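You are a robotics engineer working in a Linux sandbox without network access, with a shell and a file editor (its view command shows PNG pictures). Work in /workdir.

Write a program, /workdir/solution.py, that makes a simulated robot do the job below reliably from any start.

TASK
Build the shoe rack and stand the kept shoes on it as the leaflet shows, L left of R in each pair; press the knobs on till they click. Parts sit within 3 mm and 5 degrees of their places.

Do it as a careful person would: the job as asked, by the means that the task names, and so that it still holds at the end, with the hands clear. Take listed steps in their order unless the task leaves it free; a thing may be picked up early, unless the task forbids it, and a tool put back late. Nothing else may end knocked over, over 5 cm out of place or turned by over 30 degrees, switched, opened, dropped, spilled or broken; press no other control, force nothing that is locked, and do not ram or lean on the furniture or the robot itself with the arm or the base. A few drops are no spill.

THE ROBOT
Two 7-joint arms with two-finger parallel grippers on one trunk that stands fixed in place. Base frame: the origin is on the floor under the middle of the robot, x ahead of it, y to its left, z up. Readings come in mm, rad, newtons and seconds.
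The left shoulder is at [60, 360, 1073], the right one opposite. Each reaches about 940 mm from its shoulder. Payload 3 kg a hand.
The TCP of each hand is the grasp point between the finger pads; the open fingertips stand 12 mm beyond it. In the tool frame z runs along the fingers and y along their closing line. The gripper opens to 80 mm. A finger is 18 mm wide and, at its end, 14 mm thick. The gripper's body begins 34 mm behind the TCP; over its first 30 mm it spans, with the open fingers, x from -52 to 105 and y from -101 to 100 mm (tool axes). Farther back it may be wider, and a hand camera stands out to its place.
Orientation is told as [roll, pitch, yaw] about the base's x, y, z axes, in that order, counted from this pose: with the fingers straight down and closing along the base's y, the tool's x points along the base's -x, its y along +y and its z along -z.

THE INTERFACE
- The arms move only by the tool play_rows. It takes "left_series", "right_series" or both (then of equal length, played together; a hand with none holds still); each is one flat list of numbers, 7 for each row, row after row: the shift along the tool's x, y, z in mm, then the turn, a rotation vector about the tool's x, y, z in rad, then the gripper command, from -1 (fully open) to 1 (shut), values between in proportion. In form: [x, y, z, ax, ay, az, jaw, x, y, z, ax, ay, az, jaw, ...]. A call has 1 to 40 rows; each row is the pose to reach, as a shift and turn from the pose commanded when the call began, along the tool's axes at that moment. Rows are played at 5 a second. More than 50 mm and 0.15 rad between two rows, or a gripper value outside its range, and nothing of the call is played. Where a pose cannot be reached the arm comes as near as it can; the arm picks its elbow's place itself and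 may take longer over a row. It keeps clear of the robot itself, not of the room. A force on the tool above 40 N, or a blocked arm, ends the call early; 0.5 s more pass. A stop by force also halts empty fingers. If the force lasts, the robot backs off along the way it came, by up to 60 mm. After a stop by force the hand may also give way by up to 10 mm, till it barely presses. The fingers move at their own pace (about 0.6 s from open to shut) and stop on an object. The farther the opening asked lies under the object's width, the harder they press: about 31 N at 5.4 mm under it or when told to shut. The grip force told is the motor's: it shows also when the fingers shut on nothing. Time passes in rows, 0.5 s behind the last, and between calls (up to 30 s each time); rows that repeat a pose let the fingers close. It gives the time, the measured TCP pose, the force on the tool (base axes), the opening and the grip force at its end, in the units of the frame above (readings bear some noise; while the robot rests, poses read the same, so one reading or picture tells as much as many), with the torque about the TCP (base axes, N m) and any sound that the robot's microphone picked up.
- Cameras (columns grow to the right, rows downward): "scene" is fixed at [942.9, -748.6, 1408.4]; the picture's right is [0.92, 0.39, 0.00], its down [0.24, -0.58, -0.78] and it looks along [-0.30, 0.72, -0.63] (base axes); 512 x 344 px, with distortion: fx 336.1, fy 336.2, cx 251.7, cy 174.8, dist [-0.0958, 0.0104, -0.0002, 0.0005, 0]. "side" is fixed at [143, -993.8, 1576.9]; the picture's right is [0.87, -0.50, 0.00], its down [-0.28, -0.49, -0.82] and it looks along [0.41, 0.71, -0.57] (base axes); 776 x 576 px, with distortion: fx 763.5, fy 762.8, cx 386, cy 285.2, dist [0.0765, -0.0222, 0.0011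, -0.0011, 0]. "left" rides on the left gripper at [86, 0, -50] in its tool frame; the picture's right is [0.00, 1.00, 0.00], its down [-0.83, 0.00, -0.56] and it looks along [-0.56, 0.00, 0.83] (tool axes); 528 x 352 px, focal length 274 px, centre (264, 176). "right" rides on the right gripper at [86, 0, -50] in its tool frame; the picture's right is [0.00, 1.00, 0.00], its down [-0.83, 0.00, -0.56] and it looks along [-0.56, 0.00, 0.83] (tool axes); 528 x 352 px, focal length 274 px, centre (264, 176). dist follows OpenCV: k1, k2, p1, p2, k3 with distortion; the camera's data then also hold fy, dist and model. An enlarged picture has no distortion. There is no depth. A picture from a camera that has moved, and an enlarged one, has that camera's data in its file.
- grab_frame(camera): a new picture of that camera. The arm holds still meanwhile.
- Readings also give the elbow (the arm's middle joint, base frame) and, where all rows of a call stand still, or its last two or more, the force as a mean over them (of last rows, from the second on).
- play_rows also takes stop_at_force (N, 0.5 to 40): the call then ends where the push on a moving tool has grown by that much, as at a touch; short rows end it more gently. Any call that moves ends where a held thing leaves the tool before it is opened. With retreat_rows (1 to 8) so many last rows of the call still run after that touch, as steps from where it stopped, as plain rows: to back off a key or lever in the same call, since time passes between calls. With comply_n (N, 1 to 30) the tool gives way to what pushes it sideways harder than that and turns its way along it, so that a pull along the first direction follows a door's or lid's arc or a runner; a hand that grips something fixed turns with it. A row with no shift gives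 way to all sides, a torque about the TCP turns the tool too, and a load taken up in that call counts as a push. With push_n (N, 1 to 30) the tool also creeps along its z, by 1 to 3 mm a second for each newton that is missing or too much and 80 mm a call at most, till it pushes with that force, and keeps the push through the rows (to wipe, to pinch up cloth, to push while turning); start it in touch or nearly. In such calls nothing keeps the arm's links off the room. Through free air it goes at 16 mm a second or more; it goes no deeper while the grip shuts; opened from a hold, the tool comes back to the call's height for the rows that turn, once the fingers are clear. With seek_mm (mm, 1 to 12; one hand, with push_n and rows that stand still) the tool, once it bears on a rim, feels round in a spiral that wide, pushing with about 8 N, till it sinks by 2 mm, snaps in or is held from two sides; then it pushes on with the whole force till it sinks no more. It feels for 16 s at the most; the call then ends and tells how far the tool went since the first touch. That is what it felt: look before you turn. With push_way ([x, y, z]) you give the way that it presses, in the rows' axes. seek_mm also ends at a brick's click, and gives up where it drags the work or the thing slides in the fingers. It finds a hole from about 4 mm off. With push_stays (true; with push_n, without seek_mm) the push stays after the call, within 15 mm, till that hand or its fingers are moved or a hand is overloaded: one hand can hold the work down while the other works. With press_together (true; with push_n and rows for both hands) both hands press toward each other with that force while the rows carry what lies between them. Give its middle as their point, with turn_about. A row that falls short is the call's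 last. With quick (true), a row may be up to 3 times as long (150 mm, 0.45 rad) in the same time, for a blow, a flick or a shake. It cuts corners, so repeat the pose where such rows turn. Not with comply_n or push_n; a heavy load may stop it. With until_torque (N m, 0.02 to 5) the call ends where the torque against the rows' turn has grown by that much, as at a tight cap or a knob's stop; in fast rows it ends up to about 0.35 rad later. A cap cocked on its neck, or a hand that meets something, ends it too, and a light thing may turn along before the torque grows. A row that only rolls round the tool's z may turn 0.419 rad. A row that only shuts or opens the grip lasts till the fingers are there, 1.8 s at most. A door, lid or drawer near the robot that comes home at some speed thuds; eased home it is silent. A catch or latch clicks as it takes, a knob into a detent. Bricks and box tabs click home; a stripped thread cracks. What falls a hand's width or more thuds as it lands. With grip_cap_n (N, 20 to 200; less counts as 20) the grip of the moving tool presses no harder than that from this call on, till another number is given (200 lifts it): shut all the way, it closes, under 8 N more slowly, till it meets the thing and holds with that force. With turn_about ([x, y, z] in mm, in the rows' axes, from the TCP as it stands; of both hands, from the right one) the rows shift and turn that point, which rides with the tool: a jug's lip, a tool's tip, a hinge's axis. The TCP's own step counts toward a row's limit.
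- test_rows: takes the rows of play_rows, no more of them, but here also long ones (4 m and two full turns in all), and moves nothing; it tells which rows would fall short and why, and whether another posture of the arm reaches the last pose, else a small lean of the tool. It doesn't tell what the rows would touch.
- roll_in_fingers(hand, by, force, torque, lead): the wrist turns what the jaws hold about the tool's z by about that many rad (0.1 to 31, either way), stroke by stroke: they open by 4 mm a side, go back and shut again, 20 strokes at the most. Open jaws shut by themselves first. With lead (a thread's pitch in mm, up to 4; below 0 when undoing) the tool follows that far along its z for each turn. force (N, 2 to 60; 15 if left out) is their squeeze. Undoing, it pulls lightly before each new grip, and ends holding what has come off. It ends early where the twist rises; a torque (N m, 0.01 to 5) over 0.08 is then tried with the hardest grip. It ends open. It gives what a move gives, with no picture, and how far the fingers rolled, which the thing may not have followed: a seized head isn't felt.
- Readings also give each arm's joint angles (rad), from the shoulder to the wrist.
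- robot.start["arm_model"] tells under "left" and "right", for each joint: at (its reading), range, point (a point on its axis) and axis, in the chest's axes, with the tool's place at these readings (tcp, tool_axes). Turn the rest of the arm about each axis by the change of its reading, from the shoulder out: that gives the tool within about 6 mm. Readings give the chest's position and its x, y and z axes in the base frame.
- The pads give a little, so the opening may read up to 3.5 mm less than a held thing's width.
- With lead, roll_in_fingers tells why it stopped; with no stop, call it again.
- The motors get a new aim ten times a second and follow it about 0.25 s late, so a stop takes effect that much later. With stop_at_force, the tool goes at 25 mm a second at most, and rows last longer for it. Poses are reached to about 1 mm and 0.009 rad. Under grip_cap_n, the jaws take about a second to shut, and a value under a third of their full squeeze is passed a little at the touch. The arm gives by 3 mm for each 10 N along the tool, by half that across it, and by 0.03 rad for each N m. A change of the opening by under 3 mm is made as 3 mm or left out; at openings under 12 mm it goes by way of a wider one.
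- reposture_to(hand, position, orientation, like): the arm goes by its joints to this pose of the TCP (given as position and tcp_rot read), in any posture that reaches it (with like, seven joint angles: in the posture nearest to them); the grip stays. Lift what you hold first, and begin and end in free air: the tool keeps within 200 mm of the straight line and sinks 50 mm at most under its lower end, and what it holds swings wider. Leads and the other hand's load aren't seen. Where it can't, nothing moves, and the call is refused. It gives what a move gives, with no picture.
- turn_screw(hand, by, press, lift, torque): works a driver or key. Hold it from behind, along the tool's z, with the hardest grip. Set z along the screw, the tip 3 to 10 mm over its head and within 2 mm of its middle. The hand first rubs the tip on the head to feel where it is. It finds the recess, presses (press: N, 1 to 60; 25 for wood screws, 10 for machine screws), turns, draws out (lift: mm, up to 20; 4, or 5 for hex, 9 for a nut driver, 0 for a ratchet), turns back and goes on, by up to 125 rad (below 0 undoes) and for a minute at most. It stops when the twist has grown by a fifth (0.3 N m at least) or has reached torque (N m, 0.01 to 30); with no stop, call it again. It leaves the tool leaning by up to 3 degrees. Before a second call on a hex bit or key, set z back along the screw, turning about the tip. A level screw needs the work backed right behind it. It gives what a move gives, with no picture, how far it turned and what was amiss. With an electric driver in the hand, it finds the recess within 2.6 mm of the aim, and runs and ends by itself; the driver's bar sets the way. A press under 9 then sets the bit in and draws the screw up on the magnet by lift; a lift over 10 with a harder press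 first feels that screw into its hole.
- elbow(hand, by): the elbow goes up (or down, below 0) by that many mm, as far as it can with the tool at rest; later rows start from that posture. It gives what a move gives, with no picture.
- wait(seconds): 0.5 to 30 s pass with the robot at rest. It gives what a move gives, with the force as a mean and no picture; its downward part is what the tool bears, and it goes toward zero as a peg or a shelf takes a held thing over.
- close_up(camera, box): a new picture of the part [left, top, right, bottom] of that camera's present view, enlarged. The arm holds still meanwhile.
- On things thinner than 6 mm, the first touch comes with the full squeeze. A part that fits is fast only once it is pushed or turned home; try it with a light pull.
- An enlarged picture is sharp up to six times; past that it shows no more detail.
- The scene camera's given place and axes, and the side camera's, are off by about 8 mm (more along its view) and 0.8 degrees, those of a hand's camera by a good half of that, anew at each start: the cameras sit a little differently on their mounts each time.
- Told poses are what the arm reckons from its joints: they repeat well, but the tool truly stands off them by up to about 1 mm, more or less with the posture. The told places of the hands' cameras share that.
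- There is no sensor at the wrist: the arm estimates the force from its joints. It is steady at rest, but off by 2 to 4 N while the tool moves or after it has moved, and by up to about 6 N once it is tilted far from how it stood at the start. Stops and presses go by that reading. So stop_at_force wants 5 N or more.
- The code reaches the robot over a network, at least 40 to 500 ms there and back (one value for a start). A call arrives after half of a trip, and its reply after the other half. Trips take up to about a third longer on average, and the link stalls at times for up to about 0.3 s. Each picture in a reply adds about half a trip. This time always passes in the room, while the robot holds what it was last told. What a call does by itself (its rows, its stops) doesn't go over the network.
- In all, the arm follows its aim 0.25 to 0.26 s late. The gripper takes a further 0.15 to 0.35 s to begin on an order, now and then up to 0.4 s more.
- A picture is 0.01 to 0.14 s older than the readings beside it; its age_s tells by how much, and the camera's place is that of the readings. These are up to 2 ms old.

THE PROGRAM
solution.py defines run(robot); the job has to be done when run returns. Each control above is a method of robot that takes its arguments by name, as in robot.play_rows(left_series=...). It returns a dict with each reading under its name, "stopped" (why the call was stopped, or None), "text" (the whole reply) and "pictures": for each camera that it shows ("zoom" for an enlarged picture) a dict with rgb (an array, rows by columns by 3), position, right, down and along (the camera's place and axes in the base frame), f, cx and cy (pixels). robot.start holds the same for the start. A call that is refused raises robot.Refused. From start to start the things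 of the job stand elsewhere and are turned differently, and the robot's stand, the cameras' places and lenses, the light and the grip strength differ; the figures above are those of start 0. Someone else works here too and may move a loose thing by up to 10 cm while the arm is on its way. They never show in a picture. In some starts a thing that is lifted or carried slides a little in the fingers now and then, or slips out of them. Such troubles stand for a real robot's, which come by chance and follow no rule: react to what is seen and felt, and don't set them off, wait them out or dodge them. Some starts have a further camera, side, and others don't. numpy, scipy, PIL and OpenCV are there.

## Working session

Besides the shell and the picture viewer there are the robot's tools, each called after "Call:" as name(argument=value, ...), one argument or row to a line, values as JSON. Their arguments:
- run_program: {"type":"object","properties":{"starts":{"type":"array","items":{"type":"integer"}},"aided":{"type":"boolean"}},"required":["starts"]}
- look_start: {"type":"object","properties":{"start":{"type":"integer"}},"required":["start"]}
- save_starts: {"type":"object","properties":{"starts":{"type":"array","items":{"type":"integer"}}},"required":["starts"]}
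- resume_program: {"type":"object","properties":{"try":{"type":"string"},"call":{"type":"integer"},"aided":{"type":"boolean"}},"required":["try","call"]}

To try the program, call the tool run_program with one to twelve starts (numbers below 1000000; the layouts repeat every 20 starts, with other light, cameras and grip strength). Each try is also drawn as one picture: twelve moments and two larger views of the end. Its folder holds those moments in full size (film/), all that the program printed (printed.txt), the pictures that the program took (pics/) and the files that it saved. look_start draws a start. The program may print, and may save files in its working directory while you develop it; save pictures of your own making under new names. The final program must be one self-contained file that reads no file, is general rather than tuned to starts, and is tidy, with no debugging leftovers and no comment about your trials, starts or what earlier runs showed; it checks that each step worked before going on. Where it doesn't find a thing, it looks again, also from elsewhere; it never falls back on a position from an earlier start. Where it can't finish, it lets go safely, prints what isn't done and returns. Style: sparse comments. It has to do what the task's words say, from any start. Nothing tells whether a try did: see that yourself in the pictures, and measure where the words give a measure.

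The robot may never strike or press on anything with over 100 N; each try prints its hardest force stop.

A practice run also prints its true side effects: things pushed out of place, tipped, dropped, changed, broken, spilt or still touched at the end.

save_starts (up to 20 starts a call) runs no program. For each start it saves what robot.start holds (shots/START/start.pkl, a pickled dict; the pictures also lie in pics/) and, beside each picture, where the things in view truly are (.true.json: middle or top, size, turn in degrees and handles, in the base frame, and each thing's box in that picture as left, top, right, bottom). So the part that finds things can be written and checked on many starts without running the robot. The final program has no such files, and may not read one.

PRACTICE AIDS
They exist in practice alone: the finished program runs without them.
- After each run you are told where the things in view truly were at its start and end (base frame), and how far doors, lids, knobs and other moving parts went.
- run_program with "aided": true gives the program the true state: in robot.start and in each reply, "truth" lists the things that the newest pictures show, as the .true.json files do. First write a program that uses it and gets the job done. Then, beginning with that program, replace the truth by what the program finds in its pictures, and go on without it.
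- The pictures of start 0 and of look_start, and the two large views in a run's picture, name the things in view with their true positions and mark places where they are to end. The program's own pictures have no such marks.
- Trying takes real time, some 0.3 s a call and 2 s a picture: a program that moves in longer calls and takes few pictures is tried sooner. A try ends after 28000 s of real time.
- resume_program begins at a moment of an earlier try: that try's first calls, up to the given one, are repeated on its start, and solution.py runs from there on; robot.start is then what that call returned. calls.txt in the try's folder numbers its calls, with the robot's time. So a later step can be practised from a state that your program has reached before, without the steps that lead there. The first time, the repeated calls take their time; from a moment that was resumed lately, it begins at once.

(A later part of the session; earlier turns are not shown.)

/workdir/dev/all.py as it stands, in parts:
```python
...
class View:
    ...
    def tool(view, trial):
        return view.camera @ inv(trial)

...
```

Call:
run_program(
  starts=[60,63,64,67,72,76],
  aided=true,
)

```text
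start 60: the program ran to its end; ended at 758 s after 403 calls; force stops 0; side effects: none; picture: runs/023_start60/film.png
truly, at the start (base frame, mm): shoe rack base middle [789.0, 9.0, 757.0], turned -92.0 degrees; slatted rack shelf middle [745.0, 427.0, 751.0], turned 59.0 degrees; rack post middle [618.0, 214.0, 823.0], turned -87.0 degrees; rack post middle [693.0, 217.0, 823.0], turned -87.0 degrees; rack post middle [767.0, 221.0, 823.0], turned -87.0 degrees; rack post middle [842.0, 224.0, 823.0], turned -87.0 degrees; toddler boot middle [791.0, -397.0, 784.0], turned -87.0 degrees; toddler boot middle [633.0, -227.0, 784.0], turned -94.0 degrees; toddler strap shoe middle [623.0, -303.0, 767.0], turned 91.0 degrees; toddler strap shoe middle [795.0, -231.0, 767.0], turned -93.0 degrees; toddler trainer middle [629.0, -394.0, 774.0], turned -95.0 degrees; toddler trainer middle [793.0, -314.0, 774.0], turned -89.0 degrees; rack knob middle [601.0, 47.0, 756.0], turned 93.0 degrees; rack knob middle [605.0, -7.0, 756.0], turned 93.0 degrees; rack knob middle [608.0, -61.0, 756.0], turned 93.0 degrees; rack knob middle [611.0, -115.0, 756.0], turned 93.0 degrees
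truly, at the end (base frame, mm): shoe rack base middle [789.0, 9.0, 757.0], turned -92.0 degrees; slatted rack shelf middle [788.0, 249.0, 840.0], turned 30.0 degrees; rack post middle [852.0, -140.0, 835.0], turned 179.0 degrees; rack post middle [864.0, 157.0, 835.0], turned -92.0 degrees; rack post middle [716.0, -136.0, 835.0], turned -91.0 degrees; rack post middle [725.0, 158.0, 835.0], turned -92.0 degrees; toddler boot middle [789.0, 42.0, 801.0], turned -91.0 degrees; toddler boot middle [787.0, -24.0, 801.0], turned -93.0 degrees; toddler strap shoe middle [623.0, -303.0, 767.0], turned 91.0 degrees; toddler strap shoe middle [795.0, -231.0, 767.0], turned -93.0 degrees; toddler trainer middle [629.0, -394.0, 774.0], turned -95.0 degrees; toddler trainer middle [793.0, -314.0, 774.0], turned -89.0 degrees; rack knob middle [601.0, 47.0, 756.0], turned 93.0 degrees; rack knob middle [605.0, -7.0, 756.0], turned 93.0 degrees; rack knob middle [608.0, -61.0, 756.0], turned 93.0 degrees; rack knob middle [611.0, -115.0, 756.0], turned 93.0 degrees
Not done: shelf, knob, knob, knob, knob, strap shoe L, strap shoe R, trainer L, trainer R

start 63: the program ran to its end; ended at 655 s after 357 calls; force stops 0; side effects: none; picture: runs/023_start63/film.png
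truly, at the start (base frame, mm): shoe rack base middle [653.0, -47.0, 757.0], turned -92.0 degrees; slatted rack shelf middle [693.0, 367.0, 751.0], turned -95.0 degrees; rack post middle [498.0, 185.0, 823.0], turned -93.0 degrees; rack post middle [573.0, 182.0, 823.0], turned -93.0 degrees; rack post middle [648.0, 178.0, 823.0], turned -93.0 degrees; rack post middle [723.0, 175.0, 823.0], turned -93.0 degrees; toddler boot middle [691.0, -458.0, 784.0], turned -88.0 degrees; toddler boot middle [535.0, -285.0, 784.0], turned -95.0 degrees; toddler strap shoe middle [532.0, -369.0, 767.0], turned -89.0 degrees; toddler strap shoe middle [697.0, -291.0, 767.0], turned -94.0 degrees; toddler trainer middle [529.0, -452.0, 774.0], turned -96.0 degrees; toddler trainer middle [694.0, -374.0, 774.0], turned -90.0 degrees; rack knob middle [468.0, 7.0, 756.0], turned 98.0 degrees; rack knob middle [476.0, -46.0, 756.0], turned 98.0 degrees; rack knob middle [483.0, -100.0, 756.0], turned 98.0 degrees; rack knob middle [490.0, -153.0, 756.0], turned 98.0 degrees
truly, at the end (base frame, mm): shoe rack base middle [653.0, -47.0, 757.0], turned -92.0 degrees; slatted rack shelf middle [657.0, -32.0, 873.0], turned 177.0 degrees; rack post middle [714.0, -197.0, 835.0], turned -93.0 degrees; rack post middle [727.0, 93.0, 835.0], turned -92.0 degrees; rack post middle [579.0, -192.0, 835.0], turned -92.0 degrees; rack post middle [591.0, 102.0, 835.0], turned -92.0 degrees; toddler boot middle [654.0, -15.0, 801.0], turned -91.0 degrees; toddler boot middle [651.0, -79.0, 800.0], turned -93.0 degrees; toddler strap shoe middle [532.0, -369.0, 767.0], turned -89.0 degrees; toddler strap shoe middle [697.0, -291.0, 767.0], turned -94.0 degrees; toddler trainer middle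 [529.0, -452.0, 774.0], turned -96.0 degrees; toddler trainer middle [694.0, -374.0, 774.0], turned -90.0 degrees; rack knob middle [468.0, 7.0, 756.0], turned 98.0 degrees; rack knob middle [476.0, -46.0, 756.0], turned 98.0 degrees; rack knob middle [483.0, -100.0, 756.0], turned 98.0 degrees; rack knob middle [490.0, -153.0, 756.0], turned 98.0 degrees
Not done: shelf, knob, knob, knob, knob, strap shoe L, strap shoe R, trainer L, trainer R

start 64: the program ran to its end; ended at 1137 s after 707 calls; force stops 1, the hardest at 40 N; side effects: none; picture: runs/023_start64/film.png
truly, at the start (base frame, mm): shoe rack base middle [699.0, 68.0, 757.0], turned -90.0 degrees; slatted rack shelf middle [710.0, 480.0, 751.0], turned 105.0 degrees; rack post middle [544.0, 280.0, 823.0], turned -88.0 degrees; rack post middle [619.0, 283.0, 823.0], turned -88.0 degrees; rack post middle [694.0, 285.0, 823.0], turned -88.0 degrees; rack post middle [769.0, 288.0, 823.0], turned -88.0 degrees; toddler boot middle [745.0, -344.0, 784.0], turned -86.0 degrees; toddler boot middle [584.0, -176.0, 784.0], turned -93.0 degrees; toddler strap shoe middle [583.0, -260.0, 767.0], turned -87.0 degrees; toddler strap shoe middle [746.0, -177.0, 767.0], turned -92.0 degrees; toddler trainer middle [583.0, -343.0, 774.0], turned -94.0 degrees; toddler trainer middle [745.0, -260.0, 774.0], turned -88.0 degrees; rack knob middle [548.0, 122.0, 756.0], turned 90.0 degrees; rack knob middle [548.0, 68.0, 756.0], turned 90.0 degrees; rack knob middle [547.0, 14.0, 756.0], turned 90.0 degrees; rack knob middle [547.0, -40.0, 756.0], turned 90.0 degrees
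truly, at the end (base frame, mm): shoe rack base middle [699.0, 68.0, 757.0], turned -90.0 degrees; slatted rack shelf middle [699.0, 163.0, 902.0], turned 0.0 degrees; rack post middle [767.0, -79.0, 835.0], turned -90.0 degrees; rack post middle [767.0, 219.0, 835.0], turned -90.0 degrees; rack post middle [631.0, -78.0, 835.0], turned -90.0 degrees; rack post middle [631.0, 218.0, 835.0], turned -90.0 degrees; toddler boot middle [700.0, 100.0, 801.0], turned -89.0 degrees; toddler boot middle [700.0, 35.0, 802.0], turned -90.0 degrees; toddler strap shoe middle [583.0, -260.0, 767.0], turned -87.0 degrees; toddler strap shoe middle [746.0, -177.0, 767.0], turned -92.0 degrees; toddler trainer middle [583.0, -343.0, 774.0], turned -94.0 degrees; toddler trainer middle [745.0, -260.0, 774.0], turned -88.0 degrees; rack knob middle [548.0, 122.0, 756.0], turned 90.0 degrees; rack knob middle [548.0, 68.0, 756.0], turned 90.0 degrees; rack knob middle [547.0, 14.0, 756.0], turned 90.0 degrees; rack knob middle [547.0, -40.0, 756.0], turned 90.0 degrees
Not done: shelf, knob, knob, knob, knob, strap shoe L, strap shoe R, trainer L, trainer R

start 67: the program ran to its end; ended at 764 s after 382 calls; force stops 0; side effects: none; picture: runs/023_start67/film.png
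truly, at the start (base frame, mm): shoe rack base middle [672.0, 49.0, 757.0], turned -89.0 degrees; slatted rack shelf middle [654.0, 493.0, 751.0], turned 118.0 degrees; rack post middle [511.0, 268.0, 823.0], turned -87.0 degrees; rack post middle [586.0, 273.0, 823.0], turned -87.0 degrees; rack post middle [661.0, 277.0, 823.0], turned -87.0 degrees; rack post middle [735.0, 281.0, 823.0], turned -87.0 degrees; toddler boot middle [689.0, -353.0, 784.0], turned -86.0 degrees; toddler boot middle [527.0, -186.0, 784.0], turned -93.0 degrees; toddler strap shoe middle [527.0, -270.0, 767.0], turned -87.0 degrees; toddler strap shoe middle [689.0, -186.0, 767.0], turned -92.0 degrees; toddler trainer middle [527.0, -353.0, 774.0], turned -94.0 degrees; toddler trainer middle [689.0, -269.0, 774.0], turned -88.0 degrees; rack knob middle [517.0, 159.0, 756.0], turned 86.0 degrees; rack knob middle [513.0, 105.0, 756.0], turned 86.0 degrees; rack knob middle [509.0, 51.0, 756.0], turned 86.0 degrees; rack knob middle [505.0, -3.0, 756.0], turned 86.0 degrees
truly, at the end (base frame, mm): shoe rack base middle [672.0, 49.0, 757.0], turned -89.0 degrees; slatted rack shelf middle [669.0, 168.0, 908.0], turned 0.0 degrees; rack post middle [742.0, -97.0, 835.0], turned -89.0 degrees; rack post middle [738.0, 200.0, 835.0], turned -89.0 degrees; rack post middle [606.0, -98.0, 835.0], turned -89.0 degrees; rack post middle [602.0, 199.0, 835.0], turned -89.0 degrees; toddler boot middle [672.0, 80.0, 801.0], turned -88.0 degrees; toddler boot middle [672.0, 16.0, 801.0], turned -90.0 degrees; toddler strap shoe middle [527.0, -270.0, 767.0], turned -87.0 degrees; toddler strap shoe middle [689.0, -186.0, 767.0], turned -92.0 degrees; toddler trainer middle [527.0, -353.0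, 774.0], turned -94.0 degrees; toddler trainer middle [689.0, -269.0, 774.0], turned -88.0 degrees; rack knob middle [517.0, 159.0, 756.0], turned 86.0 degrees; rack knob middle [513.0, 105.0, 756.0], turned 86.0 degrees; rack knob middle [509.0, 51.0, 756.0], turned 86.0 degrees; rack knob middle [505.0, -3.0, 756.0], turned 86.0 degrees
Not done: shelf, knob, knob, knob, knob, strap shoe L, strap shoe R, trainer L, trainer R

start 72: the program ran to its end; ended at 490 s after 189 calls; force stops 0; side effects: none; picture: runs/023_start72/film.png
truly, at the start (base frame, mm): shoe rack base middle [663.0, 106.0, 757.0], turned -85.0 degrees; slatted rack shelf middle [542.0, 541.0, 751.0], turned -165.0 degrees; rack post middle [494.0, 319.0, 823.0], turned -89.0 degrees; rack post middle [569.0, 319.0, 823.0], turned -89.0 degrees; rack post middle [644.0, 320.0, 823.0], turned -89.0 degrees; rack post middle [719.0, 321.0, 823.0], turned -89.0 degrees; toddler boot middle [695.0, -294.0, 784.0], turned -84.0 degrees; toddler boot middle [526.0, -134.0, 784.0], turned -91.0 degrees; toddler strap shoe middle [530.0, -218.0, 767.0], turned -85.0 degrees; toddler strap shoe middle [688.0, -127.0, 767.0], turned -90.0 degrees; toddler trainer middle [533.0, -301.0, 774.0], turned -92.0 degrees; toddler trainer middle [691.0, -210.0, 774.0], turned -86.0 degrees; rack knob middle [494.0, 145.0, 756.0], turned 82.0 degrees; rack knob middle [486.0, 92.0, 756.0], turned 82.0 degrees; rack knob middle [478.0, 38.0, 756.0], turned 82.0 degrees; rack knob middle [470.0, -15.0, 756.0], turned 82.0 degrees
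truly, at the end (base frame, mm): shoe rack base middle [663.0, 106.0, 757.0], turned -85.0 degrees; slatted rack shelf middle [542.0, 541.0, 751.0], turned -165.0 degrees; rack post middle [494.0, 319.0, 823.0], turned -89.0 degrees; rack post middle [569.0, 319.0, 823.0], turned -89.0 degrees; rack post middle [644.0, 320.0, 823.0], turned -89.0 degrees; rack post middle [719.0, 321.0, 823.0], turned -89.0 degrees; toddler boot middle [695.0, -294.0, 784.0], turned -84.0 degrees; toddler boot middle [526.0, -134.0, 784.0], turned -91.0 degrees; toddler strap shoe middle [530.0, -218.0, 767.0], turned -85.0 degrees; toddler strap shoe middle [688.0, -127.0, 767.0], turned -89.0 degrees; toddler trainer middle [533.0, -301.0, 774.0], turned -92.0 degrees; toddler trainer middle [692.0, -210.0, 774.0], turned -83.0 degrees; rack knob middle [494.0, 145.0, 756.0], turned 82.0 degrees; rack knob middle [486.0, 92.0, 756.0], turned 82.0 degrees; rack knob middle [478.0, 38.0, 756.0], turned 82.0 degrees; rack knob middle [470.0, -15.0, 756.0], turned 82.0 degrees
Not done: boot L, boot R, post, post, post, post, shelf, knob, knob, knob, knob, strap shoe L, strap shoe R, trainer L, trainer R

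start 76: the program ran to its end; ended at 1095 s after 544 calls; force stops 0; side effects: none; picture: runs/023_start76/film.png
truly, at the start (base frame, mm): shoe rack base middle [551.0, 149.0, 757.0], turned -88.0 degrees; slatted rack shelf middle [476.0, 546.0, 751.0], turned 101.0 degrees; rack post middle [380.0, 368.0, 823.0], turned -90.0 degrees; rack post middle [455.0, 369.0, 823.0], turned -90.0 degrees; rack post middle [530.0, 369.0, 823.0], turned -90.0 degrees; rack post middle [605.0, 369.0, 823.0], turned -90.0 degrees; toddler boot middle [579.0, -250.0, 784.0], turned -84.0 degrees; toddler boot middle [411.0, -90.0, 784.0], turned -91.0 degrees; toddler strap shoe middle [414.0, -174.0, 767.0], turned -85.0 degrees; toddler strap shoe middle [572.0, -83.0, 767.0], turned -90.0 degrees; toddler trainer middle [417.0, -257.0, 774.0], turned -92.0 degrees; toddler trainer middle [576.0, -166.0, 774.0], turned -86.0 degrees; rack knob middle [368.0, 226.0, 756.0], turned 92.0 degrees; rack knob middle [370.0, 172.0, 756.0], turned 92.0 degrees; rack knob middle [372.0, 118.0, 756.0], turned 92.0 degrees; rack knob middle [374.0, 64.0, 756.0], turned 92.0 degrees
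truly, at the end (base frame, mm): shoe rack base middle [551.0, 149.0, 757.0], turned -88.0 degrees; slatted rack shelf middle [556.0, 372.0, 853.0], turned -1.0 degrees; rack post middle [624.0, 4.0, 835.0], turned -179.0 degrees; rack post middle [615.0, 293.0, 835.0], turned -178.0 degrees; rack post middle [488.0, 0.0, 835.0], turned -88.0 degrees; rack post middle [480.0, 290.0, 835.0], turned -88.0 degrees; toddler boot middle [551.0, 181.0, 801.0], turned -87.0 degrees; toddler boot middle [552.0, 115.0, 801.0], turned -88.0 degrees; toddler strap shoe middle [414.0, -174.0, 767.0], turned -85.0 degrees; toddler strap shoe middle [573.0, -83.0, 767.0], turned -90.0 degrees; toddler trainer middle [418.0, -257.0, 774.0], turned -92.0 degrees; toddler trainer middle [576.0, -166.0, 774.0], turned -86.0 degrees; rack knob middle [368.0, 226.0, 756.0], turned 92.0 degrees; rack knob middle [370.0, 172.0, 756.0], turned 92.0 degrees; rack knob middle [372.0, 118.0, 756.0], turned 92.0 degrees; rack knob middle [374.0, 64.0, 756.0], turned 92.0 degrees
Not done: shelf, knob, knob, knob, knob, strap shoe L, strap shoe R, trainer L, trainer R
```

```bash
cd /workdir; cat > dev/pr <<'E'
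#!/bin/sh
for d in /workdir/runs/$1_*; do echo "${d#*start}:$(grep PRINT $d/log.txt | sed 's/ PRINT//; s/Trouble: //; s/stopped in row.*left the tool.*/OUT/; s/ 0.0 None//; s/\.[0-9]*//g; s/  */ /g; s/the //g' | cut -c1-${2:-60} | awk '{k=$0; $1=""; if($0!=p) printf "%s;",k; else printf "+"; p=$0}')"; done
E
chmod +x dev/pr; dev/pr 023; grep " fit" runs/023_start72/log.txt | sed 's/  */ /g' | cut -c1-130 | head -24;  ls runs/023_start72/*.png | head -24 | xargs -n1 basename | tr '\n' ' '
```

```text
60: 28 base was not seen in one place from all sides; 219 DROP shelf [ 0 46 203]; 219 held thing left tool; 304 no grip took shelf straight to its place; 323 DROP shelf [ 1 231 204]; 323 held thing left tool; 341 no grip took shelf straight to its place;++++ 403 Not done: shelf, knob, knob, knob, knob, strap shoe L, ;
63: 177 DROP shelf [ 0 20 203]; 177 held thing left tool; 195 no grip took shelf straight to its place;+++ 324 no shelf is in sight; 340 no grip took shelf straight to its place;+ 357 Not done: shelf, knob, knob, knob, knob, strap shoe L, ;
64: 174 fingers missed shelf; 197 DROP shelf [ 0 99 203]; 197 held thing left tool; 283 no shelf is in sight;+++++ 707 Not done: shelf, knob, knob, knob, knob, strap shoe L, ;
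67: 175 DROP shelf [ 0 125 203]; 175 held thing left tool; 204 no grip took shelf straight to its place;++++++ 382 Not done: shelf, knob, knob, knob, knob, strap shoe L, ;
72: 63 fingers met something over boot L;+++++++ 189 Not done: boot L, boot R, post, post, post, post, shelf;
76: 182 DROP shelf [ 0 99 203]; 182 held thing left tool; 212 no grip took shelf straight to its place; 231 DROP shelf [ 1 258 203]; 231 held thing left tool; 267 no grip took shelf straight to its place; 286 DROP shelf [ 0 179 203]; 286 held thing left tool; 372 no shelf is in sight;++ 544 Not done: shelf, knob, knob, knob, knob, strap shoe L, ;
 16 fit0 spot_rack-identify base [10] s0.93 [ 3.9 1.6 -1.4] [-0. 0.1 0.4] err [-0.3 1.3] z -1.7 yaw 0.4 tilt 0.1/0
 16 fit1 spot_rack-identify base [10] s0.48 [ 4.9 0. -3.4] [0. 0. 0.5] err [29.7 2.3] z -3.6 yaw 0.5 tilt 0.0/0
 16 fit2 spot_rack-identify base [10] s0.40 [ 4. 0. -1.6] [0. 0. 0.5] err [-29. -2.8] z -1.9 yaw 0.5 tilt 0.0/0
 16 fit3 spot_rack-identify base [10] s0.93 [ 0. -0. -0.] [-0. 0.1 -0. ] err [-0.3 1.3] z -1.7 yaw 0.4 tilt 0.1/0
 16 fit4 spot_rack-measure_rack base [10] s0.93 [-0. 0. -1.4] [-0. 0.1 0. ] err [-0.3 1.3] z -1.6 yaw 0.4 tilt 0.1/0
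 19 fit5 notice-identify post [11] s0.17 [-1.8 2.7 -0. ] [ 0. -0. 4.7] err [ -28.3 -140.9] z -0.3 yaw 3.7 tilt 0.0/0
 19 fit6 notice-identify post [11] s0.94 [ 6.6 -3.7 -0. ] [0. 0.1 2.7] err [-1.6 -0.3] z -0.3 yaw 1.7 tilt 0.2/0
 19 fit7 notice-identify post [11] s0.93 [ 6.6 6.5 -0.1] [0.1 0. 2.8] err [-1.8 0.7] z -0.3 yaw 1.8 tilt 0.1/0
 19 fit8 notice-identify post [11] s0.91 [ 6.3 7.4 -0.1] [ 0.1 -0. 2.5] err [-2.1 0.7] z -0.4 yaw 1.5 tilt 0.1/0
 19 fit9 notice-identify post [11] s0.91 [ 6.3 5.6 -0.2] [ 0.1 -0.1 3.3] err [-2.2 0.8] z -0.5 yaw 2.3 tilt 0.1/0
 19 fit10 notice-identify post [11] s0.14 [ 2.2 -0.3 -0. ] [ 0. 0. -1.9] err [ 29.7 -149.9] z -0.3 yaw -2.9 tilt 0.0/0
 21 fit11 spot_rack-measure_rack base [12] s1.00 [ 0.4 -1.4 -1.5] [0.1 0. 0. ] err [ 0.3 -0. ] z -1.8 yaw 0.5 tilt 0.1/0
 21 fit12 prepare-align_camera base [12] s1.00 [ 0. -0.3 -0.1] [ 0.1 0.1 -0. ] err [ 0.3 -0.4] z -1.9 yaw 0.5 tilt 0.2/0
 24 fit13 spot_rack-measure_rack base [13] s0.99 [-1. 0.8 -0.9] [-0.2 0. -0. ] err [-0.8 0.6] z -1.2 yaw 0.4 tilt 0.2/0
 24 fit14 prepare-align_camera base [13] s0.99 [-0. 0.1 0. ] [-0.1 -0. -0. ] err [-0.9 0.7] z -1.1 yaw 0.4 tilt 0.3/0
 26 fit15 spot_rack-measure_rack base [14] s0.99 [ 0.2 0. -1.1] [-0. 0.1 -0. ] err [-0.7 0.7] z -1.4 yaw 0.4 tilt 0.1/0
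 26 fit16 prepare-align_camera base [14] s0.99 [ 0. -0. -0.] [-0. 0. 0.] err [-0.7 0.7] z -1.4 yaw 0.4 tilt 0.1/0
 30 fit17 spot_rack-measure_rack base [15] s1.00 [-0.5 -2.6 -1.4] [-0.1 0.1 -0.2] err [-0.9 -2. ] z -1.6 yaw 0.3 tilt 0.1/0
 30 fit18 prepare-align_camera base [15] s1.00 [ 0. 0.3 -0.1] [-0.1 0.1 0. ] err [-0.9 -1.7] z -1.7 yaw 0.3 tilt 0.2/0
 33 fit19 spot_rack-measure_rack base [16] s0.99 [-0.8 1.5 -0.9] [ 0.3 -0.1 0.1] err [-1.9 -0.4] z -1.2 yaw 0.3 tilt 0.3/0
 33 fit20 prepare-align_camera base [16] s0.99 [-0.1 -0.3 0.1] [ 0.2 -0.1 0.1] err [-1.9 -0.7] z -1.1 yaw 0.4 tilt 0.4/0
 35 fit21 spot_rack-measure_rack base [17] s0.97 [ 0.2 -0.5 -1. ] [ 0. 0.2 -0. ] err [-1.7 -1. ] z -1.2 yaw 0.3 tilt 0.2/0
 35 fit22 prepare-align_camera base [17] s0.97 [ 0. 0. -0.] [0. 0. 0.] err [-1.7 -1. ] z -1.2 yaw 0.3 tilt 0.2/0
 38 fit23 notice-identify boot L [19] s0.58 [ 1. 1.3 -0. ] [ 0. -0. 1.4] err [-0.3 -0.1] z -0.0 yaw 2.4 tilt 0.0/0
film.png v001_prepare-calibrate.png v002_prepare-calibrate.png v003_prepare-calibrate.png v004_prepare-calibrate.png v005_prepare-calibrate.png v006_prepare-calibrate.png v007_prepare-calibrate.png v008_prepare-calibrate.png v009_attempt-prepare.png v010_prepare-spot_rack.png v011_find-search.png v012_prepare-align_camera.png v013_prepare-align_camera.png v014_prepare-align_camera.png v015_prepare-align_camera.png v016_prepare-align_camera.png v017_prepare-align_camera.png v018_find-search.png v019_find-notice.png v020_find-notice.png v021_find-notice.png v022_find-notice.png v023_find-notice.png 
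```

```bash
cd /workdir && wc -l src/*.py && ls dev runs | head -100 && cat dev/mk.sh dev/lg dev/pr
```

```text
  485 src/1core.py
  475 src/2see.py
  577 src/3job.py
 1537 total
dev:
all.py
allfake.sh
ba.py
cal.py
col.py
dbg.py
dbg0.py
drop.py
e1.py
e2.py
e3.py
ed.py
ef.py
ev.py
fake.py
fing.py
fing2.py
fixm.py
geo.py
he18.npy
he18L.npy
he18R.npy
he6.pk
lg
lib0.py
m.py
mk.sh
mont.py
paste.py
pr
rect.py
shape.py
shape_b.json
shape_s.json
shape_t.json
sock.py
summ.py
summ.txt
summ2.py
t1.py
t10.py
t11.py
t12.py
t13.py
t14.py
t15.py
t16.py
t2.py
t3.py
t4.py
t5.py
t6.py
t7.py
t8.py
t9.py
tri.py
u.py
x13.py
x14.py
x15.py
x16.py
x17.py
x18.py
x19.py
x20.py

runs:
002_start0
003_start0
004_start3
005_start18
006_start16
006_start36
006_start38
006_start6
007_start18
008_start3
008_start5
009_start20
009_start22
009_start29
009_start31
009_start37
009_start39
010_start1
010_start13
010_start14
010_start6
011_start1
011_start13
011_start14
011_start6
012_start1
012_start13
012_start6
013_start1
014_start1
014_start14
014_start18
#!/bin/sh
cd /workdir; cat src/[0-9]*.py > solution.py; for f in "$@"; do cat dev/$f.py >> solution.py; done; python -m py_compile solution.py && rm -rf __pycache__
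#!/bin/sh
# lg RUN FROM TO [grep]
awk -v a=$2 -v b=$3 '$1>=a && $1<=b' /workdir/runs/$1/log.txt | grep -v "notice" | grep -E "${4:-.}" | sed -e 's/stopped in row [0-9]* ([a-z]* hand): the force on the tool changed by as much as was asked; the c*/TOUCH/; s/spot_rack-measure_rack base/rack/; s/-measure_held/-held/; s/-measure_rack base/-rack/; s/  */ /g; s/\[ /[/g; s/ \]/]/g' | cut -c1-170
#!/bin/sh
for d in /workdir/runs/$1_*; do echo "${d#*start}:$(grep PRINT $d/log.txt | sed 's/ PRINT//; s/Trouble: //; s/stopped in row.*left the tool.*/OUT/; s/ 0.0 None//; s/\.[0-9]*//g; s/  */ /g; s/the //g' | cut -c1-${2:-60} | awk '{k=$0; $1=""; if($0!=p) printf "%s;",k; else printf "+"; p=$0}')"; done
```

```bash
cd /workdir && cat src/1core.py
```

```text
"""Builds the toddler shoe rack and stands the shoes on it, in the leaflet's order.

Lengths are in mm and poses are 4 x 4 matrices in the base frame.
"""
import collections
import copy
import functools
import itertools

import cv2
import numpy as np
from numpy.linalg import inv, norm
from scipy.ndimage import map_coordinates
from scipy.optimize import least_squares
from scipy.spatial import KDTree
from scipy.spatial.transform import Rotation

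TABLE = 740.0
OPEN = 80.0


# ---------------------------------------------------------------- geometry

def rigid(at=(0, 0, 0), turn=(0, 0, 0)):
    pose = np.eye(4)
    pose[:3, :3] = cv2.Rodrigues(np.array(turn, float))[0]
    pose[:3, 3] = at
    return pose


def shift(x=0.0, y=0.0, z=0.0):
    return rigid((x, y, z))


def turn(roll=0.0, pitch=0.0, yaw=0.0):
    pose = np.eye(4)
    pose[:3, :3] = Rotation.from_euler("xyz", [roll, pitch, yaw], degrees=True).as_matrix()
    return pose


def put(pose, points):
    return np.asarray(points, float) @ pose[:3, :3].T + pose[:3, 3]


def at(pose):
    return pose[:3, 3].copy()


def moved_to(pose, place):
    return rigid(np.asarray(place) - at(pose)) @ pose


def at_height(pose, z):
    return shift(z=z - pose[2, 3]) @ pose


def rotvec(pose):
    return Rotation.from_matrix(pose[:3, :3]).as_rotvec()


def heading(pose):
    return np.degrees(np.arctan2(pose[1, 0] - pose[0, 1], pose[0, 0] + pose[1, 1]))


def lean(pose):
    return np.degrees(np.arccos(np.clip(pose[2, 2], -1, 1)))


def level(pose):
    return moved_to(turn(yaw=heading(pose)), at(pose))


def settled(pose):
    return level(pose) if lean(pose) < 3 else pose


def wrap(degrees, middle=0.0):
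    return (degrees - middle + 180) % 360 - 180 + middle


def apart(a, b):
    """Distance and angle (degrees) between two poses."""
    return norm(at(a) - at(b)), np.degrees(norm(rotvec(inv(a) @ b)))


def corners(xs, ys, zs):
    return np.array(list(itertools.product(xs, ys, zs)), float)


def ring(radius, z, count=24):
    a = np.linspace(0, 2 * np.pi, count, endpoint=False)
    return np.c_[radius * np.cos(a), radius * np.sin(a), np.full(count, float(z))]


DOWN = turn(pitch=180)
MOUNT = shift(86, 0, -50) @ turn(pitch=-34.26) @ turn(yaw=90)


def hand(place, yaw=0.0, pitch=0.0, roll=0.0):
    return rigid(place) @ turn(roll, pitch, yaw) @ DOWN


def overlook(place, yaw, height):
    """The pose of a hand at that height whose camera has a place well in view."""
    back = 0.42 * (height + 50 - place[2]) - 86
    return at_height(rigid(place) @ turn(yaw=yaw) @ hand((-back, 0, 0)), height)


# ---------------------------------------------------------------- pictures

def fill(shape, groups):
    """Mask of the convex hulls of groups of pixels."""
    mask = np.zeros(shape, np.uint8)
    for pixels in groups:
        cv2.fillConvexPoly(mask, cv2.convexHull(np.int32(np.clip(pixels, -9000, 9000).round())), 1)
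    return mask


class View:
    """A picture of a hand camera, with the pose of its tool."""

    def __init__(self, picture, mount, width):
        told = np.eye(4)
        axes = np.transpose([picture["right"], picture["down"], picture["along"]])
        told[:3, :3] = Rotation.from_matrix(axes).as_matrix()
        told[:3, 3] = picture["position"]
        self.tool = told @ inv(MOUNT)
        self.camera = self.tool @ mount
        self.inverse = inv(self.camera)
        self.width = width
        self.f = picture["f"]
        self.centre = np.array([picture["cx"], picture["cy"]]) - 0.5
        self.rgb = cv2.GaussianBlur(np.asarray(picture["rgb"], np.float32), (0, 0), 0.7)
        self.grey = self.rgb.mean(2)
        self.size = np.array(self.grey.shape[::-1])
        self.scene = {}
        self.images = {}

    def scale(self, place):
        """Pixels to the millimetre at a place."""
        return self.f / max(put(self.inverse, place)[2], 60.0)

    def pixels(self, points):
        seen = put(self.inverse, points)
        return self.f * seen[..., :2] / np.maximum(seen[..., 2:], 1.0) + self.centre

    def on_plane(self, pixels, z):
        flat = (np.asarray(pixels, float) - self.centre) / self.f
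        rays = flat @ self.camera[:3, :2].T + self.camera[:3, 2]
        return at(self.camera) + rays * (z - self.camera[2, 3]) / np.minimum(rays[..., 2:], -0.02)

    def inside(self, pixels, margin=3):
        return ((pixels > margin) & (pixels < self.size - 1 - margin)).all(-1)

    def cover(self, solids):
        """Mask of what convex solids, each given by its corners, cover."""
        return fill(self.grey.shape, map(self.pixels, solids))

    def fingers(self):
        solids = []
        for side in (1, -1):
            y = side * (self.width / 2 + np.array([-1.0, 15.5, 7.0, 17.0, 18.0, 29.0]))
            solids.append(corners((-10, 10), y[:2], (-6, 12.5)))
            solids.append(np.r_[corners((-10, 10), y[2:4], [-4]), corners((-12, 12), y[4:], [-19])])
            solids.append(corners((-12, 12), y[4:], (-19, -36)))
        return cv2.dilate(self.cover(put(self.tool, solid) for solid in solids), np.ones((7, 7), np.uint8))

    def shows(self, pixels):
        return self.inside(pixels, 5) & (sample(self.fingers, pixels) == 0)


def crossing(views, places):
    """The point that each view sees in the direction of its place."""
    eyes = np.array([at(view.camera) for view in views])
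    rays = (places - eyes) / norm(places - eyes, axis=1, keepdims=True)
    square = np.eye(3) - rays[:, :, None] * rays[:, None]
    return np.linalg.lstsq(np.vstack(square), (square @ eyes[..., None]).ravel(), rcond=None)[0]


def sample(image, pixels):
    return map_coordinates(image, np.moveaxis(pixels[..., ::-1], -1, 0), order=1, mode="nearest")


def edge(start, end, brighter, count, signed=1):
    """Points on a straight edge: place, direction, the way to its brighter side, and if that is sure."""
    places = np.linspace(start, end, count)
    along = (places[-1] - places[0]) / norm(places[-1] - places[0])
    return np.c_[places, np.tile([*along, *brighter, signed], (count, 1))]


def circle(radius, z):
    """Edge points round something darker than its surroundings."""
    return np.c_[ring(radius, z, 32), np.roll(ring(1, 0, 32), 8, 0), ring(1, 0, 32), np.ones(32)]


def box_outline(solid, eye):
    """Edge points on the outline of a bright box with rounded edges, as an eye sees it."""
    axes, rounding, edges = np.eye(3), 1.0, []
    half = np.ptp(solid, axis=0) / 2 - rounding
    for k, a, b in itertools.product(range(3), (1, -1), (1, -1)):
        first, second = a * axes[k - 1], b * axes[k - 2]
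        middle = half * (first + second) + solid.mean(0)
        out = np.cross(axes[k], middle - eye)
        out *= np.sign(out @ (first + second)) / norm(out)
        if min(out @ first, out @ second) >= 0:
            middle, span = middle + rounding * out, axes[k] * (half - 1.5)
            edges.append(edge(middle - span, middle + span, -out, int(8 + half[k] / 3)))
    return np.vstack(edges)


def across(view, pose, edges):
    """For each edge point, the direction in the picture that leads over the edge to its brighter side."""
    here = view.pixels(put(pose, edges[:, :3]))
    along = view.pixels(put(pose, edges[:, :3] + 0.1 * edges[:, 3:6])) - here
    normal = along[:, ::-1] * [1, -1] / (norm(along, axis=1, keepdims=True) + 1e-9)
    brighter = view.pixels(put(pose, edges[:, :3] + 0.1 * edges[:, 6:9])) - here
    return normal * np.sign((brighter * normal).sum(1, keepdims=True))


def find_edges(view, image, pose, edges, reach, contrast):
    """The strongest rise near each edge point: the points that have one, its pixels, the normals."""
    here, normal = view.pixels(put(pose, edges[:, :3])), across(view, pose, edges)
    along = normal[:, ::-1] * [1, -1]
    offsets = np.arange(-reach - 1.5, reach + 1.51, 0.5)
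    line = here[:, None] + offsets[:, None] * normal[:, None]
    profile = sum(sample(image, line + k * along[:, None]) for k in (-1, 0, 1)) / 3
    step = (profile[:, 4:] + profile[:, 3:-1] - profile[:, 1:-3] - profile[:, :-4]) / 3
    step = np.where(edges[:, 9:] > 0, step, abs(step))
    best = step.argmax(1)
    k = best.clip(1, step.shape[1] - 2)
    a, b, c = (step[np.arange(len(k)), k + d] for d in (-1, 0, 1))
    offset = offsets[k + 2] + 0.25 * (a - c) / np.minimum(a - 2 * b + c, -1e-6)
    found = here + offset[:, None] * normal
    good = (best == k) & (b > contrast) & view.inside(found)
    return edges[good, :3], found[good], normal[good]


def edge_misfit(view, pose, match):
    points, found, normal = match
    return ((view.pixels(put(pose, points)) - found) * normal).sum(1)


def adjust(pose, misfit, scale, prior, spread):
    """The pose that makes a misfit small, outliers apart, and keeps near a prior (mm, degrees)."""
    spread = np.r_[spread[:3], np.radians(spread[3:])]
    change = inv(prior) @ pose

    def trial(x):
        return prior @ rigid(x[:3] * spread[:3], x[3:] * spread[3:])

    def cost(x):
        r = misfit(trial(x)) / scale
        return np.r_[np.sign(r) * np.sqrt(np.log1p(r * r)), x]

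    start = np.r_[at(change), rotvec(change)] / spread
    return trial(start + least_squares(lambda x: cost(start + x), np.zeros(6), max_nfev=15).x)


def pad_edges(width):
    """The outlines of the black finger pads, in the tool frame."""
    edges = []
    for side in (1, -1):
        inner, front, top = side * (width / 2 + np.array([2.0, 9.42, 8.03]))
        edges += [edge((8.74, front, -4.2), (8.74, front, 9.5), (0, side, 0), 30),
                  edge((7.3, top, -5.08), (-7.3, top, -5.08), (0, side, 0), 25),
                  edge((8.17, inner, 11.0), (8.17, top, 11.0), (0, 0, 1), 10),
                  edge((-9.49, inner, -4.35), (-9.49, top - side, -4.35), (-1, 0, 0), 10),
                  edge((8.17, inner, -4.35), (8.17, top - side, -4.35), (0, 0, 1), 10, signed=0)]
    return np.vstack(edges)


def rough_mount(view):
    """Where the camera sits, to a millimetre or two, from the dark pads on the white fingers."""
    half = view.width / 2
    dark = np.r_[corners([8.7], half + np.array([3, 8.2]), (-3, 1, 5, 9.5)),
                 corners((-7, -2, 4), half + np.array([3, 6.8]), [-4.8])]
    light = np.r_[corners([8.7], half + np.array([10.6, 12.6]), (-3, 1, 5, 9)),
                  corners((-7, -2, 4), [half + 9.5], [-5.5])]
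    steps = np.arange(-18, 18.1, 1.0)
    offsets = corners(steps, steps, steps)

    def shade(points):
        both = np.r_[points, points * [1, -1, 1]]
        return np.log(8 + sample(view.grey, view.pixels(put(view.tool, both - offsets[:, None]))))

    pads = shade(dark)
    score = shade(light).mean(1) - pads.mean(1) - 0.5 * pads.std(1)
    return rigid(offsets[score.argmax()]) @ inv(view.tool) @ view.camera


def fit_mount(views, mount):
    def tool(view, trial):
        return view.camera @ inv(trial)

    prior = moved_to(MOUNT, at(mount))
    for reach in (16, 8, 4, 3):
        matches = [find_edges(v, v.grey, tool(v, mount), pad_edges(v.width), reach, 1.5) for v in views]

        def misfit(trial):
            return np.concatenate([edge_misfit(v, tool(v, trial), m) for v, m in zip(views, matches)])

        mount = adjust(mount, misfit, reach / 8, prior, (3, 3, 3, 0.3, 0.3, 0.3))
    shown = sum(v.inside(v.pixels(put(tool(v, mount), pad_edges(v.width)[:, :3]))).sum() for v in views)
    return mount, (abs(misfit(mount)) < 0.7).sum() / max(shown, 100)


def mount_error(sightings, pose, points):
    """The change of a mount that makes level points, seen from several sides, lie in one place."""
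    spread = np.r_[0.3, 0.3, 0.3, np.radians([1, 1, 1]), 10, 10, 0.7, np.radians([0.1, 0.1, 3])]

    def unknowns(x):
        x = (x * spread).reshape(4, 3)
        return rigid(x[0], x[1]), pose @ rigid(x[2], x[3])

    def cost(x):
        change, truly = unknowns(x)
        errors = [x]
        for view, seen in sightings:
            pixels = view.pixels(put(seen, points))
            expected = view.pixels(put(view.tool @ inv(view.tool @ change) @ truly, points))
            errors.append(2 * (expected - pixels)[view.inside(pixels)].ravel() / view.scale(at(seen)))
        return np.concatenate(errors)

    return unknowns(least_squares(cost, np.zeros(12)).x)[0]


# ---------------------------------------------------------------- arms

class Trouble(Exception):
    """A step did not go as it should."""


class Arm:
    def __init__(self, robot, name):
        self.robot, self.name = robot, name
        self.side = 1 if name == "left" else -1
        self.reply = robot.start
        self.shoulder = np.add(robot.start["chest position"], robot.start["arm_model"][name]["point"][0])
        self.mount = MOUNT
        self.opening = OPEN
        self.aim = self.pose
        self.aim_readings = 1
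        self.clicked = False

    def read(self, what):
        return np.array(self.reply[f"{self.name}_{what}"], float)

    @property
    def pose(self):
        return rigid(self.read("position")) @ turn(*np.degrees(self.read("tcp_rot"))) @ DOWN

    @property
    def width(self):
        return float(self.read("gripper_width"))

    def bearing(self, place):
        return np.degrees(np.arctan2(place[1] - self.shoulder[1], place[0] - self.shoulder[0]))

    def twist(self, pose):
        """How far the last joint stands from the middle of its range, in degrees."""
        return wrap(heading(pose @ DOWN) - self.bearing(at(pose)) + 45 * self.side)

    def stretch(self, pose):
        """Distance from the shoulder to the wrist."""
        x, y, z = put(inv(pose), self.shoulder)
        return np.hypot(np.hypot(x, y) - 88, z + 207)

    def within_reach(self, pose):
        """The pose, shifted along the arm if it lies too far out or too near."""
        out = (at(pose) - self.shoulder) * [1, 1, 0]
        by = max(330 - norm(out), 0) - 1.1 * max(self.stretch(pose) - 708, 0)
        return rigid(by * out / norm(out)) @ pose

    def between(self, a, b, pace):
        """Poses from a to b, eased at both ends, turning the way that the wrist can."""
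        yaws = [self.twist(p) + self.bearing(at(p)) - 45 * self.side for p in (a, b)]
        tilts = [rotvec(turn(yaw=-y) @ p @ DOWN) for y, p in zip(yaws, (a, b))]
        angle = np.radians(abs(yaws[1] - yaws[0])) + norm(tilts[1] - tilts[0])
        count = int(max(norm(at(b) - at(a)) / pace, angle / 0.11)) + 1
        steps = np.r_[0.3, 0.7, np.ones(count - 1), 0.6, 0.2] if count > 1 and pace > 8 else np.ones(count)
        poses = [rigid(at(a) + s * (at(b) - at(a))) @ turn(yaw=yaws[0] + s * (yaws[1] - yaws[0]))
                 @ rigid(turn=tilts[0] + s * (tilts[1] - tilts[0])) @ DOWN for s in np.cumsum(steps) / steps.sum()]
        return [self.within_reach(pose) for pose in poses] if pace >= 20 else poses

    def series(self, poses):
        steps = [inv(self.aim) @ pose for pose in poses]
        rows = [[*at(step), *rotvec(step), 1 - 2 * self.opening / OPEN] for step in steps]
        return {f"{self.name}_series": np.round(rows, 5).ravel().tolist()}

    def play(self, poses, **options):
        """Moves through the poses; returns why it was stopped, if it was."""
        while poses:
            count = 1
            while count < min(40, len(poses)) and apart(self.aim, poses[count])[1] < 125:
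                count += 1
            self.reply = self.robot.play_rows(**self.series(poses[:count]), **options)
            self.follow(poses[count - 1], self.reply["stopped"] or "push_n" in options)
            self.clicked |= any(sound in str(self.reply.get("heard")) for sound in ("snap", "click"))
            if self.reply["stopped"]:
                return self.reply["stopped"]
            poses = poses[count:]
        return None

    def follow(self, aim, anew):
        """Keeps track of the commanded pose, about which the reached poses scatter."""
        distance, angle = apart(aim, self.pose)
        self.aim_readings = 1 if anew or distance > 3 or angle > 1.5 else min(self.aim_readings + 1, 8)
        error = inv(aim) @ self.pose
        self.aim = aim @ rigid(at(error) / self.aim_readings, rotvec(error) / self.aim_readings)

    def route(self, goals, pace):
        poses = [self.aim]
        for goal in goals:
            if apart(poses[-1], goal)[1] < 0.12:
                goal = moved_to(poses[-1], at(goal))
            if max(apart(poses[-1], goal)) > 0.05:
                poses += self.between(poses[-1], goal, pace)
        return poses[1:] or poses

    def go(self, *goals, pace=45.0, opening=None):
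        if opening is not None:
            self.opening = opening
        for way in (goals, goals[-1:]):
            poses = self.route(way, pace)
            stopped = self.play(poses + poses[-1:] * 2)
            if stopped:
                raise Trouble(stopped)
            distance, angle = apart(self.pose, goals[-1])
            if distance < 3 and angle < 1.5:
                return
        if distance > 6 or angle > 3:
            raise Trouble(f"the {self.name} arm fell short")

    def raise_elbow(self):
        """Brings the elbow back over the arm when it has swung out, away from walls."""
        out, elbow = at(self.pose) - self.shoulder, self.read("elbow") - self.shoulder
        if abs(np.cross(out, elbow)[2]) > 70 * norm(out[:2]):
            self.reply = self.robot.elbow(hand=self.name, by=200)
            self.follow(self.aim, self.reply["stopped"])

    def feel(self, goal, force=6.0, pace=3.0):
        """Moves slowly to a goal; tells whether it touched something on the way."""
        return bool(self.play(self.route([goal], pace), stop_at_force=force))

    def press(self, force):
        """Pushes down, then takes back what the arm gave under the load."""
        self.play([self.aim] * 10, push_n=force, push_way=(-self.aim[2, :3]).tolist())
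        self.play([shift(z=0.27 * self.read("wrist_force")[2]) @ self.aim] * 3)
        self.follow(self.aim, True)

    def jaws(self, opening):
        self.opening = float(np.clip(opening, 0, OPEN))
        self.play([self.aim] * 5)

    def can_reach(self, goal):
        poses = self.route([goal], 400.0)
        poses = poses[::-1][::len(poses) // 40 + 1][::-1]
        return "would fall short" not in self.robot.test_rows(**self.series(poses))["text"]

    def look(self, points=None, margin=0.12):
        """A picture, enlarged round the points if any are given."""
        if points is None:
            picture = self.robot.grab_frame(camera=self.name)["pictures"][self.name]
            return View(picture, self.mount, self.width)
        whole = self.robot.start["pictures"][self.name]
        size = np.array(whole["rgb"].shape[1::-1], float)
        seen = put(inv(self.pose @ self.mount), points)
        pixels = whole["f"] * seen[:, :2] / np.maximum(seen[:, 2:], 1.0) + [whole["cx"], whole["cy"]]
        low, high = pixels.min(0).clip(0, size), pixels.max(0).clip(0, size)
        half = size / 2 * np.clip(((high - low) / size).max() * (1 + 2 * margin), 1 / 6, 1)
        middle = np.clip((low + high) / 2, half, size - half)
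        box = np.r_[middle - half, middle + half].round().tolist()
        return View(self.robot.close_up(camera=self.name, box=box)["pictures"]["zoom"], self.mount, self.width)

    def calibrate(self):
        """Finds how the camera sits on the hand, from the fingers that it sees."""
        self.mount = rough_mount(self.look())
        pad = corners((-11, 11), (38, 56), (-8, 14))
        views = [self.look(put(self.pose, pad * [1, side, 1]), 0.05) for side in (1, -1)]
        self.jaws(14)
        views.append(self.look(put(self.pose, corners((-11, 11), (-22, 22), (-8, 14))), 0.05))
        self.jaws(OPEN)
        self.mount, share = fit_mount(views, self.mount)
        return share > 0.5
```

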